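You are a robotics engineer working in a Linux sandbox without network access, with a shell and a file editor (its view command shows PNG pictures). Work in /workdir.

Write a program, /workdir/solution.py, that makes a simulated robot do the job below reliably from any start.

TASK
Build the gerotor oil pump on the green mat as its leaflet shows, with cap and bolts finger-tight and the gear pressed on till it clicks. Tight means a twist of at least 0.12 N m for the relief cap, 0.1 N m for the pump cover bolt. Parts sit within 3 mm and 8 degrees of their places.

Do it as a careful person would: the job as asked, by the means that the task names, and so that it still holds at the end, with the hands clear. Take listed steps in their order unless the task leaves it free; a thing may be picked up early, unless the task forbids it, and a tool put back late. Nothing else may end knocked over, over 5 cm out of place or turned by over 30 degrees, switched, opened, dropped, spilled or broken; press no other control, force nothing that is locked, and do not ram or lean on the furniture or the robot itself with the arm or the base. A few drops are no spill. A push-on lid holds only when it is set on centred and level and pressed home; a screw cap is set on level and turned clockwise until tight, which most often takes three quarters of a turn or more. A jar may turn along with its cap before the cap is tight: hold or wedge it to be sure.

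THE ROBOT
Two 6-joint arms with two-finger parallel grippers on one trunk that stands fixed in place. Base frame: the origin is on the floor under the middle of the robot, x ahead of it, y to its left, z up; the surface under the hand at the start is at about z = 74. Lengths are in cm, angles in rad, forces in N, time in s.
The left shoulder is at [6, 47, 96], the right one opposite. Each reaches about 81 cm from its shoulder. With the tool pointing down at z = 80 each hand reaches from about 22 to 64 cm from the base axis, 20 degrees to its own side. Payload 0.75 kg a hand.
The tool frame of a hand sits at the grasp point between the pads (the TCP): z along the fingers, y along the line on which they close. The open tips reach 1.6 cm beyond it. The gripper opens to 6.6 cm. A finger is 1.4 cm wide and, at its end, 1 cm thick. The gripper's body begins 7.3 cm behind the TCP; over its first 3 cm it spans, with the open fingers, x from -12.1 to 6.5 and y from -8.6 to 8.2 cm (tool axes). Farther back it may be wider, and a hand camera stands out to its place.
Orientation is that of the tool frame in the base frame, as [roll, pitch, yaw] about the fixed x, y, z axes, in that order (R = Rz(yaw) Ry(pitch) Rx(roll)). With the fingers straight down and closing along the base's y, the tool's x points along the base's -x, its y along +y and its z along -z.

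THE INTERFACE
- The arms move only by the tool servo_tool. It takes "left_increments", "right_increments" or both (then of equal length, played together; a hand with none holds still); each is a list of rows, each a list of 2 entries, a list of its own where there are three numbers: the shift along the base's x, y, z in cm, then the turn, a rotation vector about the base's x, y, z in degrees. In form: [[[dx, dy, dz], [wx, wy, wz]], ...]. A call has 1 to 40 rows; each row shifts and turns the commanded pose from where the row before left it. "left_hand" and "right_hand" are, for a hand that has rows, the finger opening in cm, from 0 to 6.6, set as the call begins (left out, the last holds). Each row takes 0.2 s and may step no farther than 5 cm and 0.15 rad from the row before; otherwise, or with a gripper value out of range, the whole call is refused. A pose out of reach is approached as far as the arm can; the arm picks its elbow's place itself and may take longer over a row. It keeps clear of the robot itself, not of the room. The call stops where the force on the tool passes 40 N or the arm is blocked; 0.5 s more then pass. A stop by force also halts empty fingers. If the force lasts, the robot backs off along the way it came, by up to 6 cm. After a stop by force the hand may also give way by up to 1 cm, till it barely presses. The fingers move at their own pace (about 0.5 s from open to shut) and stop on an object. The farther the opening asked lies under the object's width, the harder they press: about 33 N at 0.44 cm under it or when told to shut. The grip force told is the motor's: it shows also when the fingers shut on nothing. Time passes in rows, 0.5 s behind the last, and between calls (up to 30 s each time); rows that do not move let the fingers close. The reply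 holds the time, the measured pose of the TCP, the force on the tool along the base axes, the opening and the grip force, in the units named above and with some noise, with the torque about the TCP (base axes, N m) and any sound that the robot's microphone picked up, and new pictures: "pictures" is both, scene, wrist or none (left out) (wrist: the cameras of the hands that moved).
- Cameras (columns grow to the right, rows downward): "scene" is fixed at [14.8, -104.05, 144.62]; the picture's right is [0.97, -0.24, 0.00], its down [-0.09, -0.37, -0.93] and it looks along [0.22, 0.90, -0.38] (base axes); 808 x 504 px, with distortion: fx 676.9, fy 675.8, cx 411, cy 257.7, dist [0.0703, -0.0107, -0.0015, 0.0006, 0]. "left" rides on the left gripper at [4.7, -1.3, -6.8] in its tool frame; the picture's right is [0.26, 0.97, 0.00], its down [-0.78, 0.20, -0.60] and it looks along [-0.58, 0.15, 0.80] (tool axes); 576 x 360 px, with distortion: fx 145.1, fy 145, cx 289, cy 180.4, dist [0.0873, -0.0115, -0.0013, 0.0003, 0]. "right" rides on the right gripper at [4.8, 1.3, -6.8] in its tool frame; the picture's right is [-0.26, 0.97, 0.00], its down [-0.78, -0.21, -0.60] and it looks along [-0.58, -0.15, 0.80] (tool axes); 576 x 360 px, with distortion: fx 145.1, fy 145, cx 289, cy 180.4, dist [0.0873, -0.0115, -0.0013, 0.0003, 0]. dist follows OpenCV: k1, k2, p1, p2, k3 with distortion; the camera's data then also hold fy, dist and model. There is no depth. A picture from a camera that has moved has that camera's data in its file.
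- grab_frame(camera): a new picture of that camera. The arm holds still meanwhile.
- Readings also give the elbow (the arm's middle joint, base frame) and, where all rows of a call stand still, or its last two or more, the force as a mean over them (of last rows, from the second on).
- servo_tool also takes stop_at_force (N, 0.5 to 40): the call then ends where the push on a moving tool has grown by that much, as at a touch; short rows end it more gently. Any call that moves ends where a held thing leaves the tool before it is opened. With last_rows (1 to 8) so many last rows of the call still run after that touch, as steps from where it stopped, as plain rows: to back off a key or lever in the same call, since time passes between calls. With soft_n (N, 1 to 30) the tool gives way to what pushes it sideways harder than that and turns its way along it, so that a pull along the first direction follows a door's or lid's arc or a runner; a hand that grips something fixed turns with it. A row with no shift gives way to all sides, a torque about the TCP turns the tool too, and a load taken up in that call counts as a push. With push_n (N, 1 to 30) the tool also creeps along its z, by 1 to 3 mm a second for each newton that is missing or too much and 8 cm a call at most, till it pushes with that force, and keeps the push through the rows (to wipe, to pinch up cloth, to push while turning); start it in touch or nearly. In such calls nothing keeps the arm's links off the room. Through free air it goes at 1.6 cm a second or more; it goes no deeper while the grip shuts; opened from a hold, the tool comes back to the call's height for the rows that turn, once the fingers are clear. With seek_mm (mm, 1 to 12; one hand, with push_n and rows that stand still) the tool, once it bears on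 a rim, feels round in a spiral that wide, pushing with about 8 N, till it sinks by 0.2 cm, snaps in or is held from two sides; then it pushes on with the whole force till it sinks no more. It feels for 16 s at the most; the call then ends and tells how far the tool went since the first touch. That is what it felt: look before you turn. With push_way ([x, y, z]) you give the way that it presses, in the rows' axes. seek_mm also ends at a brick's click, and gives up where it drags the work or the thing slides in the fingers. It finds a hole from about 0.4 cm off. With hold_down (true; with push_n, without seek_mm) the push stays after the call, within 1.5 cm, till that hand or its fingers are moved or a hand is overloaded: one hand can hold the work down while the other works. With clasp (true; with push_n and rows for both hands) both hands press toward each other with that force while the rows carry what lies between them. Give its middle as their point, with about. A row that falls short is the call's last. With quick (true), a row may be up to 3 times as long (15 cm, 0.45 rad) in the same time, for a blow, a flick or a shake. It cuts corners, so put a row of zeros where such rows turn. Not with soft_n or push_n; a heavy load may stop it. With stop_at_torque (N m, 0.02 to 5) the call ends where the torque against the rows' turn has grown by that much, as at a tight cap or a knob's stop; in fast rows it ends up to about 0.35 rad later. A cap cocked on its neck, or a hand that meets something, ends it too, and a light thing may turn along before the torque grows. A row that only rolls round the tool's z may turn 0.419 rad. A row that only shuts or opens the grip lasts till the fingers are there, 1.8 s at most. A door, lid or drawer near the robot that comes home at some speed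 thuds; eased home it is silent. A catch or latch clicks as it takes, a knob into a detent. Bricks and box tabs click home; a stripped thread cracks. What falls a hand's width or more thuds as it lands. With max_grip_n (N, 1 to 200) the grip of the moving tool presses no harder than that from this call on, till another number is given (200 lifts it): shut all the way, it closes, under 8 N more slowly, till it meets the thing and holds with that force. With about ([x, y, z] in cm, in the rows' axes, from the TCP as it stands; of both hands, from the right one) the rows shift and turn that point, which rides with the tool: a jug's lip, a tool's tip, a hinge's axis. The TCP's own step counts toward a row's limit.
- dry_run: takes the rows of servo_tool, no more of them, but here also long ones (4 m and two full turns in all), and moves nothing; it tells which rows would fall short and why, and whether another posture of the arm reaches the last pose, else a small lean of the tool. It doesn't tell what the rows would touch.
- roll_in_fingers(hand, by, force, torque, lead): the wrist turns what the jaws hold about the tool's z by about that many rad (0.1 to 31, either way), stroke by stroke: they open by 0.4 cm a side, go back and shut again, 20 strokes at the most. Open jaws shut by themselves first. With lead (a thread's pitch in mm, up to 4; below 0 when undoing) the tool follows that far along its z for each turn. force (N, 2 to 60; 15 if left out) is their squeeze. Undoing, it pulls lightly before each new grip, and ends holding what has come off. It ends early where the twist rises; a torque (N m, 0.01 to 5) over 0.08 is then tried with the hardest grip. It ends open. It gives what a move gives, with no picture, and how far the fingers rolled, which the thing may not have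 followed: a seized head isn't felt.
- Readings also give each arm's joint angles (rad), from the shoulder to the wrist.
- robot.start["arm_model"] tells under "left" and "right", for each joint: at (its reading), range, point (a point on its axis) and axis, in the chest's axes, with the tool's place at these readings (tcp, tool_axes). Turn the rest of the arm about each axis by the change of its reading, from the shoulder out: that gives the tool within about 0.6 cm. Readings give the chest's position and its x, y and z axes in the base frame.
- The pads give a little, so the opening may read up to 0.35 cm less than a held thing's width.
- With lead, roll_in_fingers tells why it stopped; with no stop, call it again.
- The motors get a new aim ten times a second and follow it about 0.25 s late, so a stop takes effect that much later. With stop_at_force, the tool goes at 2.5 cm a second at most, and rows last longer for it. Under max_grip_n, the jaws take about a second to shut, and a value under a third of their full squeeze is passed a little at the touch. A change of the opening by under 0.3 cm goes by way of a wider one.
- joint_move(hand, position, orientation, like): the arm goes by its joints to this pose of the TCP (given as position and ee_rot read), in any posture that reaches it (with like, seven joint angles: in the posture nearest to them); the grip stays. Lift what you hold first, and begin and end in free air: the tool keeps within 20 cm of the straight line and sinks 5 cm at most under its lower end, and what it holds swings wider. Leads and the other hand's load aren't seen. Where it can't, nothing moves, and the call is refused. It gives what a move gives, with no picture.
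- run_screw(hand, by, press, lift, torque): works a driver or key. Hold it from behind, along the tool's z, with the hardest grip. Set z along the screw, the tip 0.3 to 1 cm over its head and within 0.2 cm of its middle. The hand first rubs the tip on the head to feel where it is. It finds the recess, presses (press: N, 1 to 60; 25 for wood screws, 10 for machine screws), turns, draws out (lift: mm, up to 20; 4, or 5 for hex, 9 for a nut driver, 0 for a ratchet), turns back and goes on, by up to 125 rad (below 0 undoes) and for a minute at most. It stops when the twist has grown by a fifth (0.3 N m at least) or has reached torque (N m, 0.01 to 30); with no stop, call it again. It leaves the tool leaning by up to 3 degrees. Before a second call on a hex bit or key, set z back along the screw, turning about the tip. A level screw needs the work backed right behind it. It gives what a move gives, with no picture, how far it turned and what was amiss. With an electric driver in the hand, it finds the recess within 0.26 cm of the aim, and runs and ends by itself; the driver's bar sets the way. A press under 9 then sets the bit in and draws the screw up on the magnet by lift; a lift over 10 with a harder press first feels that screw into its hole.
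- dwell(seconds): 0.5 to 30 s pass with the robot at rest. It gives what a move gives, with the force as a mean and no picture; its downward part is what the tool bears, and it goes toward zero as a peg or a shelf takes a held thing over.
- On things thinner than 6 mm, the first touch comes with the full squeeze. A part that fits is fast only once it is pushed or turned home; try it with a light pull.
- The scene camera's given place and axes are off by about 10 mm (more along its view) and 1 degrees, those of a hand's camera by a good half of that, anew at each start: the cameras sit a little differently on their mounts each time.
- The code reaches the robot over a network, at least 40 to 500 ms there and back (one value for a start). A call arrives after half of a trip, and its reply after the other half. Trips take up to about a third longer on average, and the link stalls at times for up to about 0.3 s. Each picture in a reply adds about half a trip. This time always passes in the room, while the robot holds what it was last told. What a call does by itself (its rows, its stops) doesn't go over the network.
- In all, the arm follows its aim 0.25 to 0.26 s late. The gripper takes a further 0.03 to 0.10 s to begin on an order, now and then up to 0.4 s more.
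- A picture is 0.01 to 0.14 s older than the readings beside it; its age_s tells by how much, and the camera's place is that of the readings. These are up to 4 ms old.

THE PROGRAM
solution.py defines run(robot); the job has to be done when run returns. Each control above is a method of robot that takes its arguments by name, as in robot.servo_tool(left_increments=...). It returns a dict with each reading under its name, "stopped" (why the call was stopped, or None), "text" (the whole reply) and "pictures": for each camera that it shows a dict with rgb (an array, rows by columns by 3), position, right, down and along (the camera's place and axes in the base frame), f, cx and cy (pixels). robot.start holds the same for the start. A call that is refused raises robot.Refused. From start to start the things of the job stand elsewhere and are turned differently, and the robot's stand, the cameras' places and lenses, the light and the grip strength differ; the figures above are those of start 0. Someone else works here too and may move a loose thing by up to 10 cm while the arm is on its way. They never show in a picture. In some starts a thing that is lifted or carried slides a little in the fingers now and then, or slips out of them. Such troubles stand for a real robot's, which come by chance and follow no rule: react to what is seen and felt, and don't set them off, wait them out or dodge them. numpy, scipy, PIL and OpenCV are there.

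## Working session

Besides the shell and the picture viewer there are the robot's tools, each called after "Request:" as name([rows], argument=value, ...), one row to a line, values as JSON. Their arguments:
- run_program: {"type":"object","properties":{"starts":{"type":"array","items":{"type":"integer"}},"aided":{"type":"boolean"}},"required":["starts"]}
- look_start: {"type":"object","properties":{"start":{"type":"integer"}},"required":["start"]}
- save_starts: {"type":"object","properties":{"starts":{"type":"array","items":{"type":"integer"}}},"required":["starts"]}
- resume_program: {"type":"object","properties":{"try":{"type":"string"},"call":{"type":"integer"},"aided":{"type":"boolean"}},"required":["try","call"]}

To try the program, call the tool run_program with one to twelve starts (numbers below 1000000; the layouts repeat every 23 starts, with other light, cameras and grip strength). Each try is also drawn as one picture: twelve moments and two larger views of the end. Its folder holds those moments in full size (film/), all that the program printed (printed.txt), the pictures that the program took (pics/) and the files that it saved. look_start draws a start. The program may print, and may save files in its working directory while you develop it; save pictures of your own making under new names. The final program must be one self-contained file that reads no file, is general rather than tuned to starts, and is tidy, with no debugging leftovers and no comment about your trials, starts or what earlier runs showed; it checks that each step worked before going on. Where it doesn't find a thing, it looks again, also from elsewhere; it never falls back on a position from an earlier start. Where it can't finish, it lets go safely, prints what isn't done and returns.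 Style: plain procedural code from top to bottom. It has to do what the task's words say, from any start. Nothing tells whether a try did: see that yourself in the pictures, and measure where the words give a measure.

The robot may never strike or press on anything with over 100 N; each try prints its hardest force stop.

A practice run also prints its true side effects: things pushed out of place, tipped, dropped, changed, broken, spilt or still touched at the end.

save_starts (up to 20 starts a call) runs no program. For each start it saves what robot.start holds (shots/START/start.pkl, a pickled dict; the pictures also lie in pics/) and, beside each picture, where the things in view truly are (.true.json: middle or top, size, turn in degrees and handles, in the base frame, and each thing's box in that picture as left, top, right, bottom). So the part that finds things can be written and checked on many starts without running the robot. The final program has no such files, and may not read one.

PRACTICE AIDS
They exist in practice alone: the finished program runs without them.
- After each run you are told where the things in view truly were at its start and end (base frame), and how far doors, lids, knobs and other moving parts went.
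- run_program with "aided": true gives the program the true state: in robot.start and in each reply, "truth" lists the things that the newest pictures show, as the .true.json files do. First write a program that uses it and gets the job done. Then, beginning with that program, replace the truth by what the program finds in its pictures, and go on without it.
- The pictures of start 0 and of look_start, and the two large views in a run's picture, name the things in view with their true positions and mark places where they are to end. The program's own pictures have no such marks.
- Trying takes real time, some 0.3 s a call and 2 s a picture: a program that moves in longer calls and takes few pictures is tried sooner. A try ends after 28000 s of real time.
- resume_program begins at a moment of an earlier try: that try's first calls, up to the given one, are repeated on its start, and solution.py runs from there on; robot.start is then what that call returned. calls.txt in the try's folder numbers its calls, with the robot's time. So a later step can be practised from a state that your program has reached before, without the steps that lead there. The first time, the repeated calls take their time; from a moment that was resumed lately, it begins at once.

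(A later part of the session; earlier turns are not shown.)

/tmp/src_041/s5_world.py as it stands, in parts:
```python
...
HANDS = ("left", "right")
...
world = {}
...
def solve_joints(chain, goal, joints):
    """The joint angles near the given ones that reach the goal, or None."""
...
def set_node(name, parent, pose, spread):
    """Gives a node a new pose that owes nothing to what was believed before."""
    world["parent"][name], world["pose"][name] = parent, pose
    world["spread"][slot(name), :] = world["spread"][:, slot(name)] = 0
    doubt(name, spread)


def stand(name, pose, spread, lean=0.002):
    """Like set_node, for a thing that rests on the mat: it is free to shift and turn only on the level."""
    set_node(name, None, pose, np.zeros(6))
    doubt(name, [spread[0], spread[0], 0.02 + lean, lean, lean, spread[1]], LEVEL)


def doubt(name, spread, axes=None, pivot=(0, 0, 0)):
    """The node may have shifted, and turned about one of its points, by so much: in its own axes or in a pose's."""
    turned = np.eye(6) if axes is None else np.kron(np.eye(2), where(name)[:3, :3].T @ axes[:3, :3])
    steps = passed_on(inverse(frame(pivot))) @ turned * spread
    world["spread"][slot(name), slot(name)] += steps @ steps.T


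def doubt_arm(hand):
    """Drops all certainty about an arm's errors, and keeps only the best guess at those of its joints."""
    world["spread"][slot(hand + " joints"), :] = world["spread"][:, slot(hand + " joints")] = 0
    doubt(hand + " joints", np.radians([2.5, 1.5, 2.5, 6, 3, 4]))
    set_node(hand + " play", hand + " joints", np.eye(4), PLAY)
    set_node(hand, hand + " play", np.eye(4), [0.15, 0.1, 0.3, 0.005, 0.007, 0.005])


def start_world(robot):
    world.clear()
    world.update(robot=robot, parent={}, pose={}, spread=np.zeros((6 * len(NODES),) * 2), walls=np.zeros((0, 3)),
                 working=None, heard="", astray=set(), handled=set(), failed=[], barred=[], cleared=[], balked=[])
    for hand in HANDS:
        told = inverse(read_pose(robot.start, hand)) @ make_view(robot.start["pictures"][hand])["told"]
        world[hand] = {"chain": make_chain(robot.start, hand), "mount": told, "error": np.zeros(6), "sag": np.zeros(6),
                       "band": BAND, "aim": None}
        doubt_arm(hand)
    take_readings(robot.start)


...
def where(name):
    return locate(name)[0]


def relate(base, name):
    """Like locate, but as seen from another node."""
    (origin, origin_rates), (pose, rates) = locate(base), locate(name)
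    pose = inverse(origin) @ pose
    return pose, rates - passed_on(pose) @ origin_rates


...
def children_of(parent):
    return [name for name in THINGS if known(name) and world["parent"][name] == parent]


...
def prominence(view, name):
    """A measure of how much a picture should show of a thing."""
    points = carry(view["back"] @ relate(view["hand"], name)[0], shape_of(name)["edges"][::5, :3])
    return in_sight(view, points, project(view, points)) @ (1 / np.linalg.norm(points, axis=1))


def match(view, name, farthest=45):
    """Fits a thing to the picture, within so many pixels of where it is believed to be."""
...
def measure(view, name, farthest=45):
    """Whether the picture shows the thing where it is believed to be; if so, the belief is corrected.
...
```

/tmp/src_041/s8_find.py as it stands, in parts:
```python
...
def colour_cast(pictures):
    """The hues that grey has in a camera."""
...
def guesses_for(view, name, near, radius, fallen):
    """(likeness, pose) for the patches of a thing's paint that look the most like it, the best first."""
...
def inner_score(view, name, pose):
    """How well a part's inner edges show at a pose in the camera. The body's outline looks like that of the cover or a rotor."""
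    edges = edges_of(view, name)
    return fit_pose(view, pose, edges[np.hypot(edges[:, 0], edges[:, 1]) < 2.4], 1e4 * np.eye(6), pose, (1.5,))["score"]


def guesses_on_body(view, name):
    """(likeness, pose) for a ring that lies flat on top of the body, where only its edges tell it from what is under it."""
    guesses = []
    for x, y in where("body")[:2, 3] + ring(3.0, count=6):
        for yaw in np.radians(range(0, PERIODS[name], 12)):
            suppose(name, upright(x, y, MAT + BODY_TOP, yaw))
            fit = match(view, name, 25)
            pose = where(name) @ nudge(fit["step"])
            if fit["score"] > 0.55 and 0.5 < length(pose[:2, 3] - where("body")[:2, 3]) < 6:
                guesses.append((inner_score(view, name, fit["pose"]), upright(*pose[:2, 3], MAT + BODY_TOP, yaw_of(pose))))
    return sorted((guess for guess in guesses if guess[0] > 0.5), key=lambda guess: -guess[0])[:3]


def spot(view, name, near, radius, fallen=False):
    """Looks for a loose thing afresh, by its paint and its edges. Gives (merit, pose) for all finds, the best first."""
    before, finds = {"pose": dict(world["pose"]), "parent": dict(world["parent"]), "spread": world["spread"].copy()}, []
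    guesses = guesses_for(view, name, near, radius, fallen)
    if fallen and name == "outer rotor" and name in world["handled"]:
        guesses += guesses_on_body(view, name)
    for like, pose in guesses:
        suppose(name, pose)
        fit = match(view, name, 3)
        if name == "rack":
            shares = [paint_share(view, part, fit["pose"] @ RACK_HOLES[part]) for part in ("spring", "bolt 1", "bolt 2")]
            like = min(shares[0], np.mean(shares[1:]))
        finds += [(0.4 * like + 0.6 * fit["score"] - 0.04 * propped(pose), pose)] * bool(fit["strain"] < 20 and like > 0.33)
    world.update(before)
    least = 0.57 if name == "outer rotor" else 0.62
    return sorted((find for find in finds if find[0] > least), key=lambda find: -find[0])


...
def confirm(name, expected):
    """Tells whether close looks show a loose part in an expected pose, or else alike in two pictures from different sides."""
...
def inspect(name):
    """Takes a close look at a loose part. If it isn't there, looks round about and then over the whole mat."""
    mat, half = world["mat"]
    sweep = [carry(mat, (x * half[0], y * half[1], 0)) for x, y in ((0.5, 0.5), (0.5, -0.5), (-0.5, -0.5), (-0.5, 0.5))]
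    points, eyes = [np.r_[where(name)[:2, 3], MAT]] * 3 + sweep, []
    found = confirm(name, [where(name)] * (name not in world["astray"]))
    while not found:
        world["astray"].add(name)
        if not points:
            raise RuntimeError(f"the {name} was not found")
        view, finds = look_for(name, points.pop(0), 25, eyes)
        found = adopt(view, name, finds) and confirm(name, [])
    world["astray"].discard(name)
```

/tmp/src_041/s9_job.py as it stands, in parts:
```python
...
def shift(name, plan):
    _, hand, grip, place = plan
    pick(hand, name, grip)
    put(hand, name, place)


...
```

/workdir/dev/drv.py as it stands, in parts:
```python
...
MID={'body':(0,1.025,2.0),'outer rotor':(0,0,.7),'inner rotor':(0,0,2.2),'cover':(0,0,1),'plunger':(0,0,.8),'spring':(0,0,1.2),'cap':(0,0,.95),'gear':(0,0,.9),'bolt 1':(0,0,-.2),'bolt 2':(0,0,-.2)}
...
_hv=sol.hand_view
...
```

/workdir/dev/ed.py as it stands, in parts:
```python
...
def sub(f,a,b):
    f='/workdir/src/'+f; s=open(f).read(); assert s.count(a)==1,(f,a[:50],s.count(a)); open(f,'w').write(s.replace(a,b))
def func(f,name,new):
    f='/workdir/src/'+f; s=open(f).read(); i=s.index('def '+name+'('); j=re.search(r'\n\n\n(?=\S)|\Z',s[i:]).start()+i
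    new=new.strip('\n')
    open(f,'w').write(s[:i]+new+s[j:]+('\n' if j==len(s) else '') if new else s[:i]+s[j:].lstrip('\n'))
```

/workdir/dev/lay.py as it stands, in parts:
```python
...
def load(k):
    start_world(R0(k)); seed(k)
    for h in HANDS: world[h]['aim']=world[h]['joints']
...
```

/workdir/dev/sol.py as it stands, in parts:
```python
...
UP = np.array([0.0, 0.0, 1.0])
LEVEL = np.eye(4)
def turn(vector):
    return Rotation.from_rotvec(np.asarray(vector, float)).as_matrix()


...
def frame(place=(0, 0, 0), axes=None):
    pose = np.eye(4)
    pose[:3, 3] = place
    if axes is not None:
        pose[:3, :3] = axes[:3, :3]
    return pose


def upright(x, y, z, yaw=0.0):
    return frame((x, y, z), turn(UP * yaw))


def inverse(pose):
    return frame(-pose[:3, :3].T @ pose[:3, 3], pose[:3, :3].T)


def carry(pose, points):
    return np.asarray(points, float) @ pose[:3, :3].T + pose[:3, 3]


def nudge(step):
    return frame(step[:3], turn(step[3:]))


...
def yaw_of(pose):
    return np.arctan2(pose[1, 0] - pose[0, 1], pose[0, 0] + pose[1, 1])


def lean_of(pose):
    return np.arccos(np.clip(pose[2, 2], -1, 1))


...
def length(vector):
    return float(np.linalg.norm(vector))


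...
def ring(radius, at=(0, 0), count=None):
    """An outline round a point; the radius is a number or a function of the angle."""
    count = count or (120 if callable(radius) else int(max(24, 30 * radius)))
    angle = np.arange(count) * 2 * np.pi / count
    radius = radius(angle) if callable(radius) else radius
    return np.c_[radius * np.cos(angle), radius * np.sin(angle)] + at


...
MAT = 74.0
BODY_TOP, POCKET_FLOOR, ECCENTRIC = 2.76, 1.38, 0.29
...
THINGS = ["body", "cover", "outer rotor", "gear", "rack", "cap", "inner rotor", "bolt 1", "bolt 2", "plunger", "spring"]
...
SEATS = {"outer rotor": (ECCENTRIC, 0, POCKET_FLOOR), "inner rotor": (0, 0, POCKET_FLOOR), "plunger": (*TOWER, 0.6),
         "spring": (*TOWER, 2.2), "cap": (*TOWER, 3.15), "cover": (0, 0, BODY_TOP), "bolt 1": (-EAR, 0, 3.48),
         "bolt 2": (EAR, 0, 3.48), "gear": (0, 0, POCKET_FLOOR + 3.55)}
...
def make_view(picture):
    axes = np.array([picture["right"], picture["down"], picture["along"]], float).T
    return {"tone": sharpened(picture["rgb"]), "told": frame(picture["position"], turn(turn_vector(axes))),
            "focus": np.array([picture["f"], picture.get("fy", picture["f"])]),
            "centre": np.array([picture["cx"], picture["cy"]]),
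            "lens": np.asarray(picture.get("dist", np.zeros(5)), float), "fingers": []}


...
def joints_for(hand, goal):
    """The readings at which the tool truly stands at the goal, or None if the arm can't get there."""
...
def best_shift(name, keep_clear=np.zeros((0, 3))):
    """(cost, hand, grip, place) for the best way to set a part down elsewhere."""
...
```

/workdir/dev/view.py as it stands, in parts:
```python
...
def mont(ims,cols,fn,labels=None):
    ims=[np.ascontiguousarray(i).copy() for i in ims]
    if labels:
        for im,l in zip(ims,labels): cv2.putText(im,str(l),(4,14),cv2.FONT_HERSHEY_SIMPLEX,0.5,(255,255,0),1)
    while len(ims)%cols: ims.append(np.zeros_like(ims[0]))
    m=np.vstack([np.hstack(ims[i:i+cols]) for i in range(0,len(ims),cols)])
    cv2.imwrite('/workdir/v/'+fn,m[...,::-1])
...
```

```bash
cd /workdir; sed -n '/^def hand_view/,/^def match/p' dev/sol.py; sed -n '/^def can_stand/,/^def grip_at/p' dev/sol.py; sed -n '/^def lower(/,/^def [a-z_]*(/p' dev/sol.py; grep -n "^WALL_GRIPS" -B8 -A4 dev/sol.py; grep -n "^HOLDS" -A4 dev/sol.py; grep -n "^SEATS" -A6 dev/sol.py;  grep -n "^RACK_HOLES" -A3 dev/sol.py
```

```text
def hand_view(hand, picture):
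    view = make_view(picture)
    back = inverse(world[hand]["mount"])
    solids = finger_solids(world[hand]["opening"])
    fingers = [ConvexHull(carry(back, solid)).equations for solid in solids]
    return dict(view, hand=hand, joints=world[hand]["joints"], back=back, fingers=fingers)


def children_of(parent):
    return [name for name in THINGS if known(name) and world["parent"][name] == parent]


def edges_of(view, name):
    """The edges that the camera should see of a thing and of all that it carries, in the thing's own frame."""
    group, back = [name] + children_of(name), inverse(where(name))
    eye = (back @ where(view["hand"]) @ inverse(view["back"]))[:3, 3]
    others = [(shape_of(other), back @ where(other)) for other in THINGS if other not in group and known(other)]
    screens = [(shape, place) for shape, place in others if length(np.cross(place[:3, 3], eye)) / length(eye)
               < np.abs(shape["bounds"]).max() + np.abs(shape_of(name)["bounds"]).max()]
    return visible_edges([(shape_of(member), back @ where(member)) for member in group], screens, eye)


def prominence(view, name):
    """A measure of how much a picture should show of a thing."""
    points = carry(view["back"] @ relate(view["hand"], name)[0], shape_of(name)["edges"][::5, :3])
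    return in_sight(view, points, project(view, points)) @ (1 / np.linalg.norm(points, axis=1))


def match(view, name, farthest=45):
def can_stand(name):
    return kind_of(name) not in ("bolt", "inner rotor")


def righted(name, pose):
    """The ways to set a part down that lead to its standing upright. If it is on its head, it is first laid on its side."""
    sides = [turn((0, np.pi / 2, 0)) @ turn(UP * roll) for roll in np.arange(6) * np.pi / 3]
    ways = sides if inverted(pose) else [np.eye(3)] * can_stand(name)
    return [frame(UP * (MAT - (shape_of(name)["rims"] @ axes[2]).min()), axes) for axes in ways]


def free_places(name, keep_clear=np.zeros((0, 3))):
    """Places on the mat with room for a part, righted or as it lies, each with what it would cost to go on from there."""
    pose, others = where(name), np.vstack([points_on(standing([name] + children_of(name))), keep_clear, *world["barred"]])
    rests = righted(name, pose)
    if lying(pose) or (not rests and world["parent"][name] in HANDS):
        rests.append(frame(UP * (MAT - points_on([name])[:, 2].min())) @ pose)
    found, costs, least = [np.zeros((0, 4, 4))], [np.zeros(0)], 2.6 if name == "body" else 1.7
    for rest in rests:
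        places = mat_places(name, rest)[::5 if lying(rest) else 1]
        room = clearances(name, places, others)
        places, room = places[room > least], room[room > least]
        if len(places):
            found.append(places)
            costs.append(place_costs(name, places) + 2.5 / np.minimum(room, 6) + 3 * np.maximum(0, 2.6 - room))
    places = np.concatenate(found)
    return places, np.concatenate(costs) + 0.015 * np.linalg.norm(places[:, :3, 3] - pose[:3, 3], axis=1)


def best_place(hand, name, grip, places, costs):
    return best_of(hand, places @ grip, costs, gripper_boxes(opening_for(name)), obstacles([name] + children_of(name)))


def best_shift(name, keep_clear=np.zeros((0, 3))):
    """(cost, hand, grip, place) for the best way to set a part down elsewhere."""
    (places, costs), grips, best = free_places(name, keep_clear), grips_of(name, where(name)), (np.inf, None, None, None)
    for hand in HANDS:
        onward = np.array([(awkwardness(hand, places @ grip) + costs).min(initial=np.inf) if possible else np.inf
                           for grip, possible in zip(grips, np.isfinite(awkwardness(hand, where(name) @ grips)))])
        for _ in range(4):
            cost, index = best_grip(hand, name, grips, onward)
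            if index is None or cost >= best[0]:
                break
            rest_cost, place = best_place(hand, name, grips[index], places, costs)
            cost += rest_cost - onward[index] + 0.5 * (hand != world["main"])
            if cost < best[0]:
                best = cost, hand, grips[index], places[place]
            onward[index] = np.inf
    return best


def best_site(hand, bother=1.5):
    """(cost, place, parts in the way) for where this hand had best build the pump, if it is such a bother to move the body."""
    places = np.concatenate([where("body")[None], mat_places("body", upright(0, 0, MAT))])
    elsewhere = np.arange(len(places)) > 0
    needed = np.where(elsewhere, 2.7, 2.0)
    costs = site_costs(hand, places) + np.where(clearances("body", places, points_on(["rack"])) > needed, 0, np.inf)
    loose = [name for name in standing(["body", "rack"]) if world["parent"][name] is None]
    blocked = np.reshape([clearances("body", places, points_on([name])) < needed for name in loose], (len(loose), len(places)))
    costs += 1.5 * blocked.sum(0) + bother * elsewhere
    best = np.argmin(costs)
    return costs[best], places[best], [name for name, hit in zip(loose, blocked[:, best]) if hit]


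def choose_arm():
    """The arm that builds the pump is the one that gets best at the rack, the parts and a site for the body."""
    costs = {}
    for hand in HANDS:
        costs[hand] = best_site(hand)[0] + 6 * world["balked"].count(hand)
        costs[hand] += 6 * np.isinf(awkwardness(hand, where("body") @ WALL_GRIPS)).all()
        for name in SEATS:
            grips = grips_of(name, where(name))
            cost = (awkwardness(hand, where(name) @ grips) + HOLDS[kind_of(name)][3] * tilt_of(grips)).min()
            costs[hand] += min(cost, 30 if name in RACK_HOLES else 3)
    world["main"] = min(HANDS, key=costs.get)


# ---------------------------------------------------------------- finding things

TOP_CELL = 0.2
GREEN, GREY, BRASS, RED = range(4)
PAINTS = {"cap": BRASS, "plunger": BRASS, "bolt": BRASS, "spring": RED}
# The turn in degrees after which a kind looks the same, and how it may lie, or lean on something, after a fall: lean and roll.
PERIODS = {"outer rotor": 72, "inner rotor": 90, "cover": 180, "cap": 60, "bolt": 60, "gear": 15, "plunger": 1, "spring": 1}
FALLEN = {"plunger": [(90, 0)], "spring": [(90, 0)], "cap": [(90, 30)], "bolt": [(73, 0), (102, 30)],
          "inner rotor": [(90, 45), (103, 45)], "gear": [(22, 0), (44, 0)],
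          "outer rotor": [(lean, roll) for lean in (22, 44, 66, 90) for roll in (0, 36)],
          "cover": [(lean, roll) for lean in (20, 40) for roll in (0, 45, 90, 135)]}
REVERSIBLE = ("plunger", "spring", "outer rotor")
# What stands on the next mat: its distance from the green one, its height, and from where to where behind the front edge.
OTHER_KIT = [(5, 8.2, 0, 15), (6, 6.6, 15, 39), (12.5, 12.8, 20.7, 24)]
SURVEY = [((36, 15, 20), 0.0), ((49, 18, 19), 0.0), ((56, 21, 19), 0.33)]


def picture_by(hand):
    return hand_view(hand, pause(hand, pictures="wrist")["pictures"][hand])


def measure_all(view):
    """The things that a picture shows where they are believed to be."""
    names = sorted(filter(known, THINGS), key=lambda name: -prominence(view, name))
    found = [name for name in names if measure(view, name)]
    return found + [name for name in names if name not in found and set(children_of(name)) & set(found) and measure(view, name)]


def look(hand):
    return measure_all(picture_by(hand))


def paint_of(name):
    return PAINTS.get(kind_of(name), GREY)


def ramp(value, low, high):
    return np.clip((value - low) / (high - low), 0, 1)


def hues(colours):
    """The logarithms of red over green and of blue over green."""
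    return np.log((np.maximum(colours[..., ::2], 0) + 4.0) / (np.maximum(colours[..., 1:2], 0) + 4.0))


def colour_cast(pictures):
    """The hues that grey has in a camera."""
    colours = np.vstack([picture["rgb"][:150:3, ::3].reshape(-1, 3) for picture in pictures])
    found, cast = hues(colours[(colours.min(1) > 60) & (colours.max(1) < 245)]), np.zeros(2)
    for _ in range(5):
        cast = np.median(found[np.linalg.norm(found - cast, axis=1) < 0.2], axis=0)
    return cast


def painted(view):
    """For each pixel, how much it looks like the green mat, grey metal, brass and the red spring."""
    if "paint" not in view:
        red, blue = (hues(view["tone"]) - world[view["hand"]]["cast"]).transpose(2, 0, 1)
        ruddy = ramp(red + 0.35 * np.minimum(blue, 0), 0.15, 0.35)
        brass = ramp(blue, -0.2, -0.45) * ramp(red, -0.12, -0.02) * (1 - ruddy)
        grey = ramp(red, -0.21, -0.11) * (1 - np.maximum(brass, ruddy))
        view["paint"] = np.float32(np.dstack([ramp(red, -0.12, -0.2) * ramp(blue, 0.06, 0.0), grey, brass, ruddy]))
    return view["paint"]


def disc(size):
    return cv2.getStructuringElement(cv2.MORPH_ELLIPSE, (size, size))


def from_above(view, centre, half):
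    """The picture's paints laid out on a level square just over the mat, with the cells that are in clear sight,
    those that show the green mat, and those within its outline."""
    camera = where(view["hand"]) @ inverse(view["back"])
    steps = np.arange(-half, half, TOP_CELL)
    x, y = np.meshgrid(centre[0] + steps, centre[1] + steps)
    grid = np.dstack([x, y, np.full_like(x, MAT + 1)])
    points = carry(inverse(camera), grid)
    pixels = project(view, points)
    seen = in_sight(view, points, pixels) & (np.linalg.norm(points, axis=2) < 14 + 1.1 * (camera[2, 3] - MAT))
    seen = cv2.erode(seen.astype(np.float32), disc(5))
    paint = sample(painted(view), pixels, cv2.INTER_LINEAR)
    _, patches, sizes, _ = cv2.connectedComponentsWithStats(cv2.erode(np.uint8(paint[..., GREEN] * seen > 0.5), disc(3)))
    green, within = (patches > 0) & (sizes[patches, cv2.CC_STAT_AREA] > 12 / TOP_CELL ** 2), np.zeros_like(seen)
    if green.any():
        cv2.fillConvexPoly(within, cv2.convexHull(cv2.findNonZero(np.uint8(green))), 1)
    return {"grid": grid, "eye": camera[:3, 3], "paint": paint, "seen": seen, "green": green, "within": within}


def cells_of(top, name, pose):
    """The cells of a view from above that a thing covers."""
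    rays = carry(pose, shape_of(name)["bulk"]) - top["eye"]
    spots = top["eye"] + rays * np.minimum((MAT + 1 - top["eye"][2]) / np.minimum(rays[:, 2:], -1e-3), 3)
    return np.rint((spots - top["grid"][0, 0])[:, :2] / TOP_CELL).astype(int)


def likeness(top, signed, name, pose, reach=7):
    """How well a thing's silhouette, shifted by some cells, covers its paint and no more; and the pose so shifted.
    The signed cells are 1 on its paint, -1 on any other, and 0 where that can't be told."""
    cells = cells_of(top, name, pose)
    low = cells.min(0) - 6
    mask = np.zeros((cells.max(0) + 7 - low)[::-1], np.float32)
    mask[cells[:, 1] - low[1], cells[:, 0] - low[0]] = 1
    mask = cv2.morphologyEx(mask, cv2.MORPH_CLOSE, disc(3))
    band = cv2.dilate(mask, disc(9)) - cv2.dilate(mask, disc(3))
    window = cv2.warpAffine(signed, np.c_[np.eye(2), reach - low], (mask.shape[1] + 2 * reach, mask.shape[0] + 2 * reach))
    pattern = (mask / mask.sum() - band / band.sum()) / 2
    agree, told = (cv2.matchTemplate(*pair, cv2.TM_CCORR) for pair in ((window, pattern), (np.abs(window), np.abs(pattern))))
    _, score, _, shift = cv2.minMaxLoc(agree / (0.25 + 0.75 * told))
    return score, frame((*(np.array(shift) - reach) * TOP_CELL, 0)) @ pose


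def rests_of(name, fallen):
    """For each way in which a thing may rest on the mat, poses with its middle, or the rack's spring, over the origin.
    A body with parts on it looks much the same from both ends, and is taken not to have been turned round."""
    kind, rests = kind_of(name), []
    ways = [(0, 0)] * can_stand(name) + FALLEN.get(kind, []) * fallen
    for lean, roll in np.radians(ways):
        axes = turn((0, lean, 0)) @ turn(UP * roll)
        middle = RACK_HOLES["spring"][:3, 3] if name == "rack" else axes @ shape_of(name)["bulk"].mean(0)
        rest = frame((-middle[0], -middle[1], MAT - (shape_of(name)["rims"] @ axes[2]).min()), axes)
        period, step = (360, 15) if lean else (PERIODS.get(kind, 360), 3 if name == "rack" else 9)
        yaws = yaw_of(where(name)) + np.linspace(-1.2, 1.2, 17) if children_of(name) else np.radians(range(0, period, step))
        rests.append([upright(0, 0, 0, yaw) @ rest for yaw in yaws])
    return rests


def perches(top, point):
    """The points, on top of the pump or else in sight on the mat, where a part seen at a point of a view from above may rest."""
    pump = np.vstack([carry(where(name), shape_of(name)["bulk"]) for name in ["body"] + children_of("body")])
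    sight = sights_from(top["eye"], point)[0]
    found = [(*point[:2], 0)] * bool(np.linalg.norm(np.cross(pump - point, sight), axis=1)[pump[:, 2] > point[2]].min() > 0.3)
    for level in MAT + np.array([BODY_TOP, BODY_TOP + PLATE, NECK_TOP]):
        spot = point + sight * (level + 0.7 - point[2]) / sight[2]
        if abs(pump[np.linalg.norm(pump[:, :2] - spot[:2], axis=1) < 0.8, 2].max(initial=MAT) - level) < 0.45:
            found.append((*spot[:2], level - MAT))
    return found


def guesses_for(view, name, near, radius, fallen):
    """(likeness, pose) for the patches of a thing's paint that look the most like it, the best first."""
    top = from_above(view, near, radius + 8)
    free = np.ones_like(top["seen"])
    for other in THINGS:
        if known(other) and other not in [name] + children_of(name) and paint_of(other) == paint_of(name):
            cells = np.clip(cells_of(top, other, where(other)), 0, len(free) - 1)
            free[cells[:, 1], cells[:, 0]] = 0
    margin = 1 if paint_of(name) == GREY else 61 if fallen else 21
    shown = top["seen"] * cv2.erode(free, disc(5)) * cv2.dilate(top["within"], np.ones((margin, margin), np.uint8))
    signed = (2 * top["paint"][..., paint_of(name)] - 1) * shown
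    beacon = "spring" if name == "rack" else name
    size = np.ptp(shape_of(beacon)["bulk"][:, :2], axis=0).min() / TOP_CELL
    paint = top["paint"][..., paint_of(beacon)] * shown
    peaks = cv2.GaussianBlur(paint, (0, 0), 0.35 * size) - 0.7 * cv2.GaussianBlur(paint, (0, 0), 0.8 * size)
    likely = (np.linalg.norm(top["grid"][..., :2] - near[:2], axis=2) < radius) & (peaks > 0.06)
    rows, columns = np.nonzero(likely & (peaks == cv2.dilate(peaks, disc(9))))
    guesses, rests = [], rests_of(name, fallen)
    for index in np.argsort(-peaks[rows, columns])[:6]:
        point = top["grid"][rows[index], columns[index]]
        for place in map(frame, perches(top, point) if fallen and paint_of(name) != GREY else [(*point[:2], 0)]):
            for way in rests:
                guesses += sorted((likeness(top, signed, name, place @ rest) for rest in way), key=lambda guess: -guess[0])[:5]
    return sorted((guess for guess in guesses if guess[0] > 0.45), key=lambda guess: -guess[0])[:5 + 5 * len(rests)]


def suppose(name, pose):
    """Takes a thing that has just been spotted to be at about this pose."""
    steady = can_stand(name) and not (lying(pose) and paint_of(name) == GREY)
    stand(name, pose, (5, 0.2), 0.15 if propped(pose) else 0.002 if steady else 0.1)
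< truncated lines 275-873 >
...eck_home(name, slack=0.05):
    """Looks for a part in its seat or hole, give or take some slack, from where the hand is and then from elsewhere."""
    parent, pose, eyes = world["parent"][name], world["pose"][name], []
    for attempt in range(4):
        set_node(name, parent, pose, [slack, slack, 0.15 + slack, slack / 4, slack / 4, 0.06])
        if parent == "body":
            doubt("body", np.multiply([0.15, 0.15, 0, 0, 0, 0.03], 1 + attempt))
        view = view_of(top_of(name), 11, eyes) if attempt else picture_by(world["working"])
        if view is not None and shows_home(view, name):
            stand_home(name, height_of(name), yaw_of(world["pose"][name]), 0.02)
            return True
    return False


def regain(name):
    """After a mishap, finds the body again, and then the part: in its seat, in the rack or somewhere on the mat."""
    doubt("body", [0.3, 0.3, 0, 0, 0, 0.06])
    view = view_of(top_of("body"), 15)
    if world["parent"]["cover"] == "body":
        doubt("cover", [0, 0, 0, 0, 0, 0.03])
    if view is None or match(view, "body")["score"] < 0.6 or "body" not in measure_all(view):
        inspect("body") if children_of("body") else place_body()
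    if world["parent"][name] in HANDS or (world["parent"][name] is None and name not in world["astray"]):
        return
    last, proud = where(name), frame(UP * PROUD.get(kind_of(name), 0))
    homes = {"body": proud @ seats_of(name)[0], "rack": RACK_HOLES.get(name), world["parent"][name]: world["pose"][name]}
    for parent in ("body", "rack"):
        if homes.get(parent) is not None and length(gap(where(parent) @ homes[parent], last)[:2]) < 6:
            set_node(name, parent, homes[parent], np.zeros(6))
            if check_home(name, 0.2):
                return
    stand(name, upright(*last[:2, 3], MAT, yaw_of(last)), (1.0, 0.2))
    world["astray"].add(name)


def over_head(hand, name):
    """The tool straight over a part on the body, with the wrist's axis on the seat's, the fingers on two flats,
    and the camera above the body, or one of its ears, as far as the wrist allows."""
    x, y, z = SEATS[name]
    tips = carry(where("body"), (x, y, z + height_of(name) + HOLDS[kind_of(name)][0]))
    bearing = from_shoulder(hand, tips)[1]
    outward = wrap(yaw_of(where("body")) + np.arctan2(y, x) - bearing, 2 * np.pi if x or y else np.pi)
    facing = bearing + np.clip(outward, -1.8, 1.8)
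    return tool_pose(tips, facing + wrap(yaw_of(where(name)) - facing, FLAT)) @ frame((0.25, 0, 0))


def tip_height(hand):
    """How far the fingertips are above the body's foot."""
    return carry(relate("body", hand)[0], TIP)[2]


def reach_down(hand, name):
    call_on(hand)
    travel(hand, raised(hand, over_head(hand, name), 3.5), opening_for(name))
    expect(hand, "body", 0.15)
    move(hand, raised(hand, over_head(hand, name), 1.8), pace=1)
    expect(hand, "body", 0.03)
    descend(hand, name, over_head(hand, name), 1.8)


def take_hold(hand, name):
    """Shuts the fingers on a part that stands on the body. Tells whether they have it where they should."""
    width = HOLDS[kind_of(name)][1]
    drive(hand, [pressing_aim(hand, 0)] * 3, 0)
    return width - 0.35 < world[hand]["opening"] < 1.12 * width


def release(hand, name):
    press(hand, 0)
    pause(hand, 3, opening_for(name))


def roll(hand, angle, pace=0.35, sink=0.0, **options):
    """Turns the wrist, counterclockwise from above, while the hand sinks by so much."""
    aim = world[hand]["aim"]
    change = ROLL * angle + np.linalg.solve(rates_at(hand), np.r_[-sink * UP, 0, 0, 0])
    return drive(hand, np.linspace(aim, aim + change, 2 + int(abs(angle) / pace))[1:], **options)


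def twist_of(hand, reply):
    """The torque with which the hand turns clockwise."""
    return -float(np.dot(reply[hand + "_ft_torque"], world[hand]["read"][:3, 2]))


def strain_of(hand):
    """The same torque, judged by how far the wrist trails its aim."""
    return 10 * (world[hand]["joints"] - world[hand]["aim"])[5]


def tighten(hand):
    """Turns on in small steps. Tells whether the twist that the screw takes comes to well over finger-tight.
    Pressing shifts the torque's reading, so only its rise counts. The turning ends before the head rolls in the fingers."""
    restate(hand, world[hand]["joints"])
    press(hand, 14)
    rest = twist_of(hand, pause(hand, 3)) - strain_of(hand)
    twists, opening = [0.0] * 10, world[hand]["opening"]
    for step in range(16):
        twists.append((twist_of(hand, roll(hand, -0.03, 0.02)) - rest + strain_of(hand)) / 2)
        if max(np.mean(twists[-3:]) - 0.27, np.mean(twists[-6:]) - 0.22, np.mean(twists[-10:]) - 0.18) > 0:
            return True
        if world[hand]["opening"] > opening + 0.1 or (step > 6 and np.mean(twists[-5:]) < 0.12):
            break
    return np.convolve(twists, np.full(4, 0.25)).max() > 0.18


def stroke(hand, name):
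    """Turns a cap or bolt that is in the fingers by two thirds of a turn, or till it is tight, and tells if it is.
    The hand presses down on it so that the body doesn't turn along. Fingertips that rub on the body prove nothing."""
    rest = twist_of(hand, press(hand, 11))
    start = world[hand]["joints"][5]
    reply = roll(hand, -4 * FLAT, 0.105, 2 / 3 * PITCH, stop_at_torque=0.08)
    resisted = (reply["stopped"] or twist_of(hand, reply) > rest + 0.13) and world[hand]["opening"] > 0.9
    tight = resisted and tighten(hand) and tip_height(hand) > TOWER_TOP + 0.2
    height = height_of(name) + (world[hand]["joints"][5] - start) * PITCH / (2 * np.pi)
    stand_home(name, height, facing_of(where(hand)) - yaw_of(where("body")), 0.1)
    return tight


def note_miss(hand, name):
    """What a failed grip tells of a cap or bolt: the fingers were above its head, on a bolt's flange or on the cap's corners."""
    tips, height, opening = tip_height(hand) - SEATS[name][2], height_of(name), world[hand]["opening"]
    if opening < 0.9:
        height = min(height, tips - shape_of(name)["bounds"][1, 2])
    elif opening < 1.75:
        height = max(height, tips - 0.15)
    stand_home(name, height, yaw_of(world["pose"][name]) + FLAT / 3 * (opening > 1.75), 0.15)


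def follow_body(hand, name, most):
    """Measures the body, which may have turned along with a screw by up to some angle. Tells whether it is seen."""
    view, pivot, yaws = picture_by(hand), frame(SEATS[name]), np.arange(0, most, 0.07)
    doubt("body", [0.15, 0.15, 0, 0, 0, 0.04], pivot=SEATS[name])
    steps = [pivot @ upright(0, 0, 0, -yaw) @ inverse(pivot) for yaw in yaws]
    return measure_among(view, "body", steps, yaws / 10) and "body" in measure_all(view)


def screw_in(name):
    hand, arm = world["main"], world[world["main"]]
    reach_down(hand, name)
    for _ in range(26):
        roll(hand, FLAT * np.floor((2.8 - arm["aim"][5]) / FLAT))
        gripped = take_hold(hand, name)
        tight = gripped and stroke(hand, name)
        if not gripped:
            note_miss(hand, name)
        release(hand, name)
        if tight:
            withdraw(hand)
            follow_body(hand, name, 0.6)
            if check_home(name) and height_of(name) < 0.35:
                return
            raise RuntimeError(f"the {name} is stuck above its seat")
        roll(hand, joints_for(hand, over_head(hand, name))[5] - arm["aim"][5])
        if gripped and (follow_body(hand, name, 0.1) or follow_body(hand, name, 0.6)):
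            settle(hand, over_head(hand, name), tolerance=0.12, level=0.12, tries=3)
        else:
            reach_down(hand, name)
    raise RuntimeError(f"the {name} did not come tight")


def skew_of(name):
    return wrap(yaw_of(world["pose"][name]), np.pi)


def true_up(name):
    """Turns the cover on the shaft till its holes stand over those of the body.
    It may turn as the fingers shut, so it is measured while they hold it."""
    hand = world["main"]
    for allowed in (0.035, 0.035, 0.05, 0.07, 0.09):
        if abs(skew_of(name)) < allowed:
            return
        reach_down(hand, name)
        for _ in range(4 * take_hold(hand, name)):
            view = picture_by(hand)
            if not measure_turned(view, name) or name not in measure_all(view) or abs(skew_of(name)) < 0.015:
                break
            turn_joints(hand, -skew_of(name) * ROLL, free=False)
            stand_home(name, 0, yaw_of(world["pose"][name]) - skew_of(name), 0.02)
        release(hand, name)
        withdraw(hand)
        if not check_home(name):
            break
    raise RuntimeError(f"the {name} is not in line with the body")


def press_on(name):
    """Presses the gear down its shaft till it clicks."""
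    hand = world["main"]
    reach_down(hand, name)
    if take_hold(hand, name):
        for force in (8, 13, 18, 18):
            press(hand, force)
    release(hand, name)
    withdraw(hand)
    if "snap" not in world["heard"] or not check_home(name):
        raise RuntimeError(f"the {name} did not click")


def fit(name):
    """Does one step of the leaflet, from whatever state an earlier attempt at it has left."""
    if name == "cap" and world["parent"]["spring"] != "body":
        fit("spring")
    if world["parent"][name] != "body":
        if world["parent"][name] != world["main"]:
            fetch(name)
        world["heard"] = ""
        seat = insert(name)
        let_go(world["main"], name, "body", frame(UP * PROUD.get(kind_of(name), 0)) @ seat)
        if name == "bolt 1" and abs(skew_of("cover")) > 0.045:
            true_up("cover")
        if not check_home(name):
            raise RuntimeError(f"the {name} is not seen in its seat")
    finish = {"cap": screw_in, "cover": true_up, "bolt": screw_in, "gear": press_on}.get(kind_of(name))
    if finish:
        finish(name)


def back_off(for_good=False):
    """After a mishap the hand lets go of anything that it isn't carrying and rises.
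    It sets down what it carries, unless that is a part which can't stand and will be tried again."""
    hand = world["working"]
    if hand is None:
        return
    press(hand, 0)
    pause(hand, 3, None if children_of(hand) else max(2.5, world[hand]["opening"] + 0.8))
    for name in children_of(hand):
        draw_in(hand, name, drags_for(hand, name, where(hand)))
    withdraw(hand, (2, 7), 1.5)
    for name in children_of(hand):
        if for_good or can_stand(name) or hand != world["main"] or lying(where(name)):
            set_down(hand, name)


def persist(step, *arguments):
    """Tries a step till it works, a few times at most."""
    for attempt in range(12):
        try:
            if attempt:
                back_off()
                if step is fit:
                    regain(*arguments)
                if arguments == ("cap",) and world["parent"]["cap"] != "body":
                    regain("spring")
                for name in world["astray"] & set(children_of(None)):
                    inspect(name)
            step(*arguments)
            return True
        except Exception as trouble:
            print("Trouble:", trouble)
    return False


def run(robot):
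    start_world(robot)
    steps = [("finding the kit", survey), ("placing the body", place_body)]
    steps += [(f"fitting the {name}", fit, name) for name in SEATS]
    while steps and persist(*steps[0][1:]):
        steps.pop(0)
    if steps:
        persist(back_off, True)
    if world["working"] is not None:
        persist(park, world["working"])
    print("Not done: " + ", ".join(step[0] for step in steps) + "." if steps else "The pump is built.")
def lower(hand, goal, point=TIP, force=4.0):
    """Goes down to a goal in short steps, or till it presses with this force. Tells how far it stays above the goal.
    At each step the shoulder lags the wrist a little, which would carry the tool outward."""
    drift = 0.06 * heading(from_shoulder(hand, goal[:3, 3])[1])
    for _ in range(20):
        miss = miss_of(hand, goal, point)
        if miss[2] > -0.12 or pressure(hand) > force:
            break
        step = np.r_[0.8 * miss[:2] - drift[:2], max(0.75 * miss[2], -0.5), 0.5 * miss[3:5], 0.7 * miss[5]]
        change = joint_steps(hand, step, np.array([0.04, 0.04, 0.08, 0.015, 0.015, 0.01]), point, (2, 5, 3, 0))
        turn_joints(hand, change, pace=0.3, free=False)
    return -miss_of(hand, goal, point)[2]


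# ---------------------------------------------------------------- reach and room

REACH, TRUNK = 59.0, 15.0
CORNERS = np.array([(x, side * y, z) for side in (-1, 1) for x, y, z in ((7, 2.8, -6.5), (-12.3, 3, -9.5), (0, 8.7, -7.2))])


def tilt_of(tools):
1053-        return all((points @ planes[:, :3].T + planes[:, 3]).max(1).min() > least for planes in hulls)
1054-    bulk, grips = SHAPES["body"]["bulk"][SHAPES["body"]["bulk"][:, 2] > 1.5], []
1055-    for angle in np.radians([-149, -90, -31, *range(34, 67, 8), *range(114, 147, 8)]):
1056-        point = heading(angle) * (3.43 + ECCENTRIC * np.cos(angle) / 2) + UP * HOLDS["body"][0]
1057-        grips += [grip_at(point, angle + side * np.pi / 2, tilt) for side in (-1, 1) for tilt in TILTS]
1058-    return np.array([grip for grip in grips if clear(grip, 2.0, -0.1) and clear(grip, 2.8, 0.0)])
1059-
1060-
1061:WALL_GRIPS = wall_grips()
1062-
1063-
1064-def grips_of(name, pose):
1065-    """The tool's poses, in the part's own frame, for all grips on a part that rests as this pose does."""
1025:HOLDS = {"outer rotor": (0.9, 5.5, 15, 12), "inner rotor": (2.1, 1.2, 15, 4), "plunger": (0.85, 1.2, 12, 5),
1026-         "spring": (1.35, 1.1, 15, 4), "gear": (1.05, 2.18, 15, 4), "cap": (0.95, 2.17, 15, 6), "bolt": (0.6, 1.3, 60, 4),
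1027-         "cover": (0.85, 2.76, 15, 4), "body": (1.6, 1.1, 0, 0)}
1028-# Masses in kg, and the moment in kg cm, with that of the arm itself, that a shoulder lifts with some to spare.
1029-MASSES, STRENGTH = {"body": 0.35, "outer rotor": 0.14, "inner rotor": 0.12, "gear": 0.12, "cover": 0.11}, 143.0
257:SEATS = {"outer rotor": (ECCENTRIC, 0, POCKET_FLOOR), "inner rotor": (0, 0, POCKET_FLOOR), "plunger": (*TOWER, 0.6),
258-         "spring": (*TOWER, 2.2), "cap": (*TOWER, 3.15), "cover": (0, 0, BODY_TOP), "bolt 1": (-EAR, 0, 3.48),
259-         "bolt 2": (EAR, 0, 3.48), "gear": (0, 0, POCKET_FLOOR + 3.55)}
260-
261-TIP = np.array([0.19, 0.0, 1.67])
262-# Cuts through a finger in the tool's frame: z, x from and to, y from and to (outward from the opening).
263-FINGER = [(1.67, -0.3, 0.67, 0.0, 0.22), (-1.33, -1.36, 1.29, 0.15, 1.48), (-4.2, -2.4, 1.9, 0.2, 4.2)]
255:RACK_HOLES = {"inner rotor": upright(0, 0, RACK_TOP, 0.44), "bolt 1": upright(8.1, 0, RACK_TOP, np.pi / 6),
256-              "bolt 2": upright(13.6, 0, RACK_TOP, np.pi / 6), "spring": upright(19.6, 0, 0.9)}
257-SEATS = {"outer rotor": (ECCENTRIC, 0, POCKET_FLOOR), "inner rotor": (0, 0, POCKET_FLOOR), "plunger": (*TOWER, 0.6),
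258-         "spring": (*TOWER, 2.2), "cap": (*TOWER, 3.15), "cover": (0, 0, BODY_TOP), "bolt 1": (-EAR, 0, 3.48),
```

```bash
cd /workdir/dev; export OMP_NUM_THREADS=1 OPENBLAS_NUM_THREADS=1; python3 - <<'EOF'
from ed import *
func('s8_find.py','guesses_on_body','''def odd_rests(name, near):
    """Poses about which a grey part may rest where its paint doesn't give it away: the body at the mat's edge or on another
    part, the outer rotor flat on top of the body, and the inner rotor askew in the outer one."""
    pump = where("body")[:2, 3]
    if name == "body" and not children_of(name):
        places = np.vstack([near[:2], ring(7.0, near[:2], 5)])
        return [upright(x, y, MAT, yaw) for x, y in places for yaw in np.radians(range(0, 360, 20))]
    if name == "outer rotor" and name in world["handled"]:
        return [upright(x, y, MAT + BODY_TOP, yaw) for x, y in ring(3.0, pump, 6) for yaw in np.radians(range(0, 72, 12))]
    if name == "inner rotor" and name in world["handled"]:
        leans = np.vstack([(0, 0), ring(0.27, count=6)])
        return [frame((*pump, MAT + POCKET_FLOOR + height), turn((*lean, 0)) @ turn(UP * yaw))
                for height in (0.6, 1.2) for lean in leans for yaw in np.radians(range(0, 90, 18))]
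    return []


def refitted(view, name, pose, farthest):
    """(score, pose) for a part that is fitted by its edges alone, and may lean unless it is the outer rotor."""
    stand(name, pose, (5, 0.2), 0.002 if name == "outer rotor" else 0.15)
    doubt(name, [0, 0, 0.4 * (name != "outer rotor"), 0, 0, 0], LEVEL)
    fit = match(view, name, farthest)
    return fit["score"] * (fit["count"] > 40), where(name) @ nudge(fit["step"])


def guesses_by_edges(view, name, near):
    """(likeness, pose) for the best fits of a part about its odd rests."""
    fits, guesses = [refitted(view, name, pose, 8 if name == "inner rotor" else 28) for pose in odd_rests(name, near)], []
    for _, pose in sorted(fits, key=lambda fit: -fit[0])[:6]:
        for _ in range(3):
            score, pose = refitted(view, name, pose, 3)
        if lean_of(pose) < 0.12 and name != "inner rotor":
            pose = upright(*pose[:2, 3], MAT + BODY_TOP * (name != "body"), yaw_of(pose))
        stand(name, pose, (1, 0.2))
        if score > 0.55 and (name != "outer rotor" or 0.5 < length(pose[:2, 3] - where("body")[:2, 3]) < 6):
            guesses.append((inner_score(view, name, view["back"] @ relate(view["hand"], name)[0]), pose))
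    return sorted((guess for guess in guesses if guess[0] > 0.5), key=lambda guess: -guess[0])[:3]
''')
sub('s8_find.py','''    guesses = guesses_for(view, name, near, radius, fallen)
    if fallen and name == "outer rotor" and name in world["handled"]:
        guesses += guesses_on_body(view, name)
    for like, pose in guesses:
''','''    guesses = guesses_for(view, name, near, radius, fallen)
    for like, pose in guesses + (guesses_by_edges(view, name, near) if name in world["missing"] else []):
''')
sub('s8_find.py','''        if not points:
            raise RuntimeError(f"the {name} was not found")
''','''        if not points:
            world["missing"].add(name)
            raise RuntimeError(f"the {name} was not found")
''')
sub('s8_find.py','''    world["astray"].discard(name)
''','''    world["astray"].discard(name)
    if lean_of(where(name)) < 0.1 and where(name)[2, 3] < MAT + 0.3 and name != "body":
        world["missing"].discard(name)
''') if False else None
sub('s5_world.py','handled=set(), failed=[]','handled=set(), missing=set(),\n                 failed=[]')
sub('s9_job.py','''        inspect("body")
        _, site, in_the_way''','''        inspect("body")
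        plan = lean_of(where("body")) > 0.1 and best_shift("body")
        if plan and plan[1]:
            shift("body", plan)
            continue
        _, site, in_the_way''')
sub('s8_find.py','''    points, eyes = [np.r_[where(name)[:2, 3], MAT]] * 3 + sweep, []
    found = confirm(name, [where(name)] * (name not in world["astray"]))
''','''    last = where(name)
    points, eyes = [np.r_[last[:2, 3], MAT]] * 3 + sweep, []
    found = confirm(name, [last] * (name not in world["astray"]))
''')
sub('s8_find.py','''            world["missing"].add(name)
''','''            world["missing"].add(name)
            stand(name, last, (1.0, 0.2))
''')
EOF
python3 ../build.py; cat > t_odd.py <<'EOF'
from mock import *
import drv,json,re
run,lay,n,lo,cnt=sys.argv[1],int(sys.argv[2]),sys.argv[3],int(sys.argv[4]),int(sys.argv[5])
load(lay); world.setdefault('missing',set()); world['handled']={n}; world['missing']={n}
def setp(m,c,y): stand(m,upright(*c,np.radians(y))@frame(-np.array(drv.MID[m])),(.2,.05))
near={'1057':(36,-12),'1058':(50,6),'1055':(42,7.5)}[run]; near=np.r_[near,74.]
if run=='1055':
    setp('body',(41.7,8.1,76.),30); set_node('outer rotor','body',upright(*SEATS['outer rotor'],np.radians(-21)),[.03,.03,.03,.003,.003,.1]); stand(n,upright(42,7,74),(1,.2))
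else: stand(n,upright(*near),(1,.2))
if run=='1058': setp('gear',(55.9,4.9,74.9),44)
fs=sorted(glob.glob(f'/workdir/runs/041_start{run}/pics/*.png'),key=lambda f:int(re.findall(r'pics/(\d+)',f)[0]))
def pic(f):
    p=json.load(open(f[:-4]+'.json')); p['rgb']=cv2.imread(f)[...,::-1].copy(); return p
for h in HANDS: world[h]['cast']=colour_cast([pic(f) for f in fs[:18] if h in f]); world[h]['opening']=6.6; doubt_arm(h)
for f in fs[lo:lo+cnt]:
    h='left' if 'left' in f else 'right'; p=pic(f); T=make_view(p)['told']@inverse(world[h]['mount'])
    j=solve_joints(world[h]['chain'],T,joints_for(h,T)) if joints_for(h,T) is not None else None
    if j is None: continue
    world[h]['joints']=j; set_node(h+' play',h+' joints',np.eye(4),[.5,.5,.5,.03,.03,.03]); v=drv._hv(h,p); t=time.time()
    seen=[o for _ in range(2) for o in sorted(THINGS,key=lambda o:-prominence(v,o)) if o!=n and measure(v,o)]
    F=spot(v,n,near,20,True)
    print(run,f[-13:-4],len(set(seen)),' '.join('%.2f%s t%.0f y%.0f'%(m,carry(P,drv.MID[n]).round(1),np.degrees(lean_of(P)),np.degrees(yaw_of(P))) for m,P in F[:2]),'%.1fs'%(time.time()-t),flush=True)
EOF
(Q=1 timeout 50 python3 t_odd.py 1057 22 body 40 6 > /tmp/a.txt 2>&1 &); (Q=1 timeout 50 python3 t_odd.py 1058 0 body 32 6 > /tmp/c.txt 2>&1 &) ; Q=1 timeout 50 python3 t_odd.py 1055 20 'inner rotor' 62 8 > /tmp/b.txt 2>&1; sleep 8; tail -n 9 /tmp/a.txt /tmp/b.txt /tmp/c.txt | cut -c1-200; cd ..; python3 - <<'EOF'
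import glob,cv2,numpy as np,re
rows=[]
for run,idx in (('1052',range(59,67)),('1052',range(67,75)),('1052',range(75,83)),('1055',range(56,72,2)),('1057',range(32,48,2)),('1058',range(33,49,2))):
    fs=sorted(glob.glob(f'/workdir/runs/041_start{run}/pics/*.png'),key=lambda f:int(re.findall(r'pics/(\d+)',f)[0]))
    out=[]
    for i in idx:
        f=fs[i]; im=cv2.resize(cv2.imread(f)[0:240,130:450],None,fx=.7,fy=.7,interpolation=cv2.INTER_AREA)
        cv2.putText(im,'%s %d:%s'%(run,i,f.split('/')[-1][:-4]),(2,11),0,.4,(0,255,255)); out.append(im)
    rows.append(np.hstack(out))
cv2.imwrite('/workdir/v/mont.png',np.vstack(rows))
EOF
```

```text
==> /tmp/a.txt <==
1057 /178_left 4  11.5s
1057 186_right 9 0.82[ 30.2 -12.6  76. ] t0 y-1 12.3s
1057 190_right 9 0.67[ 29.8 -12.7  76. ] t0 y23 0.65[ 30.5 -12.7  76. ] t0 y-18 12.3s

==> /tmp/b.txt <==
1055 /277_left 9  3.9s
1055 284_right 1  3.7s
1055 289_right 8  3.1s
1055 293_right 9  4.4s
1055 /301_left 9  4.6s
1055 /309_left 7  3.8s
1055 /310_left 7  4.4s
1055 /314_left 7  5.1s

==> /tmp/c.txt <==
1058 /143_left 4  14.1s
1058 /147_left 7  15.8s
1058 /152_left 7  10.7s
```

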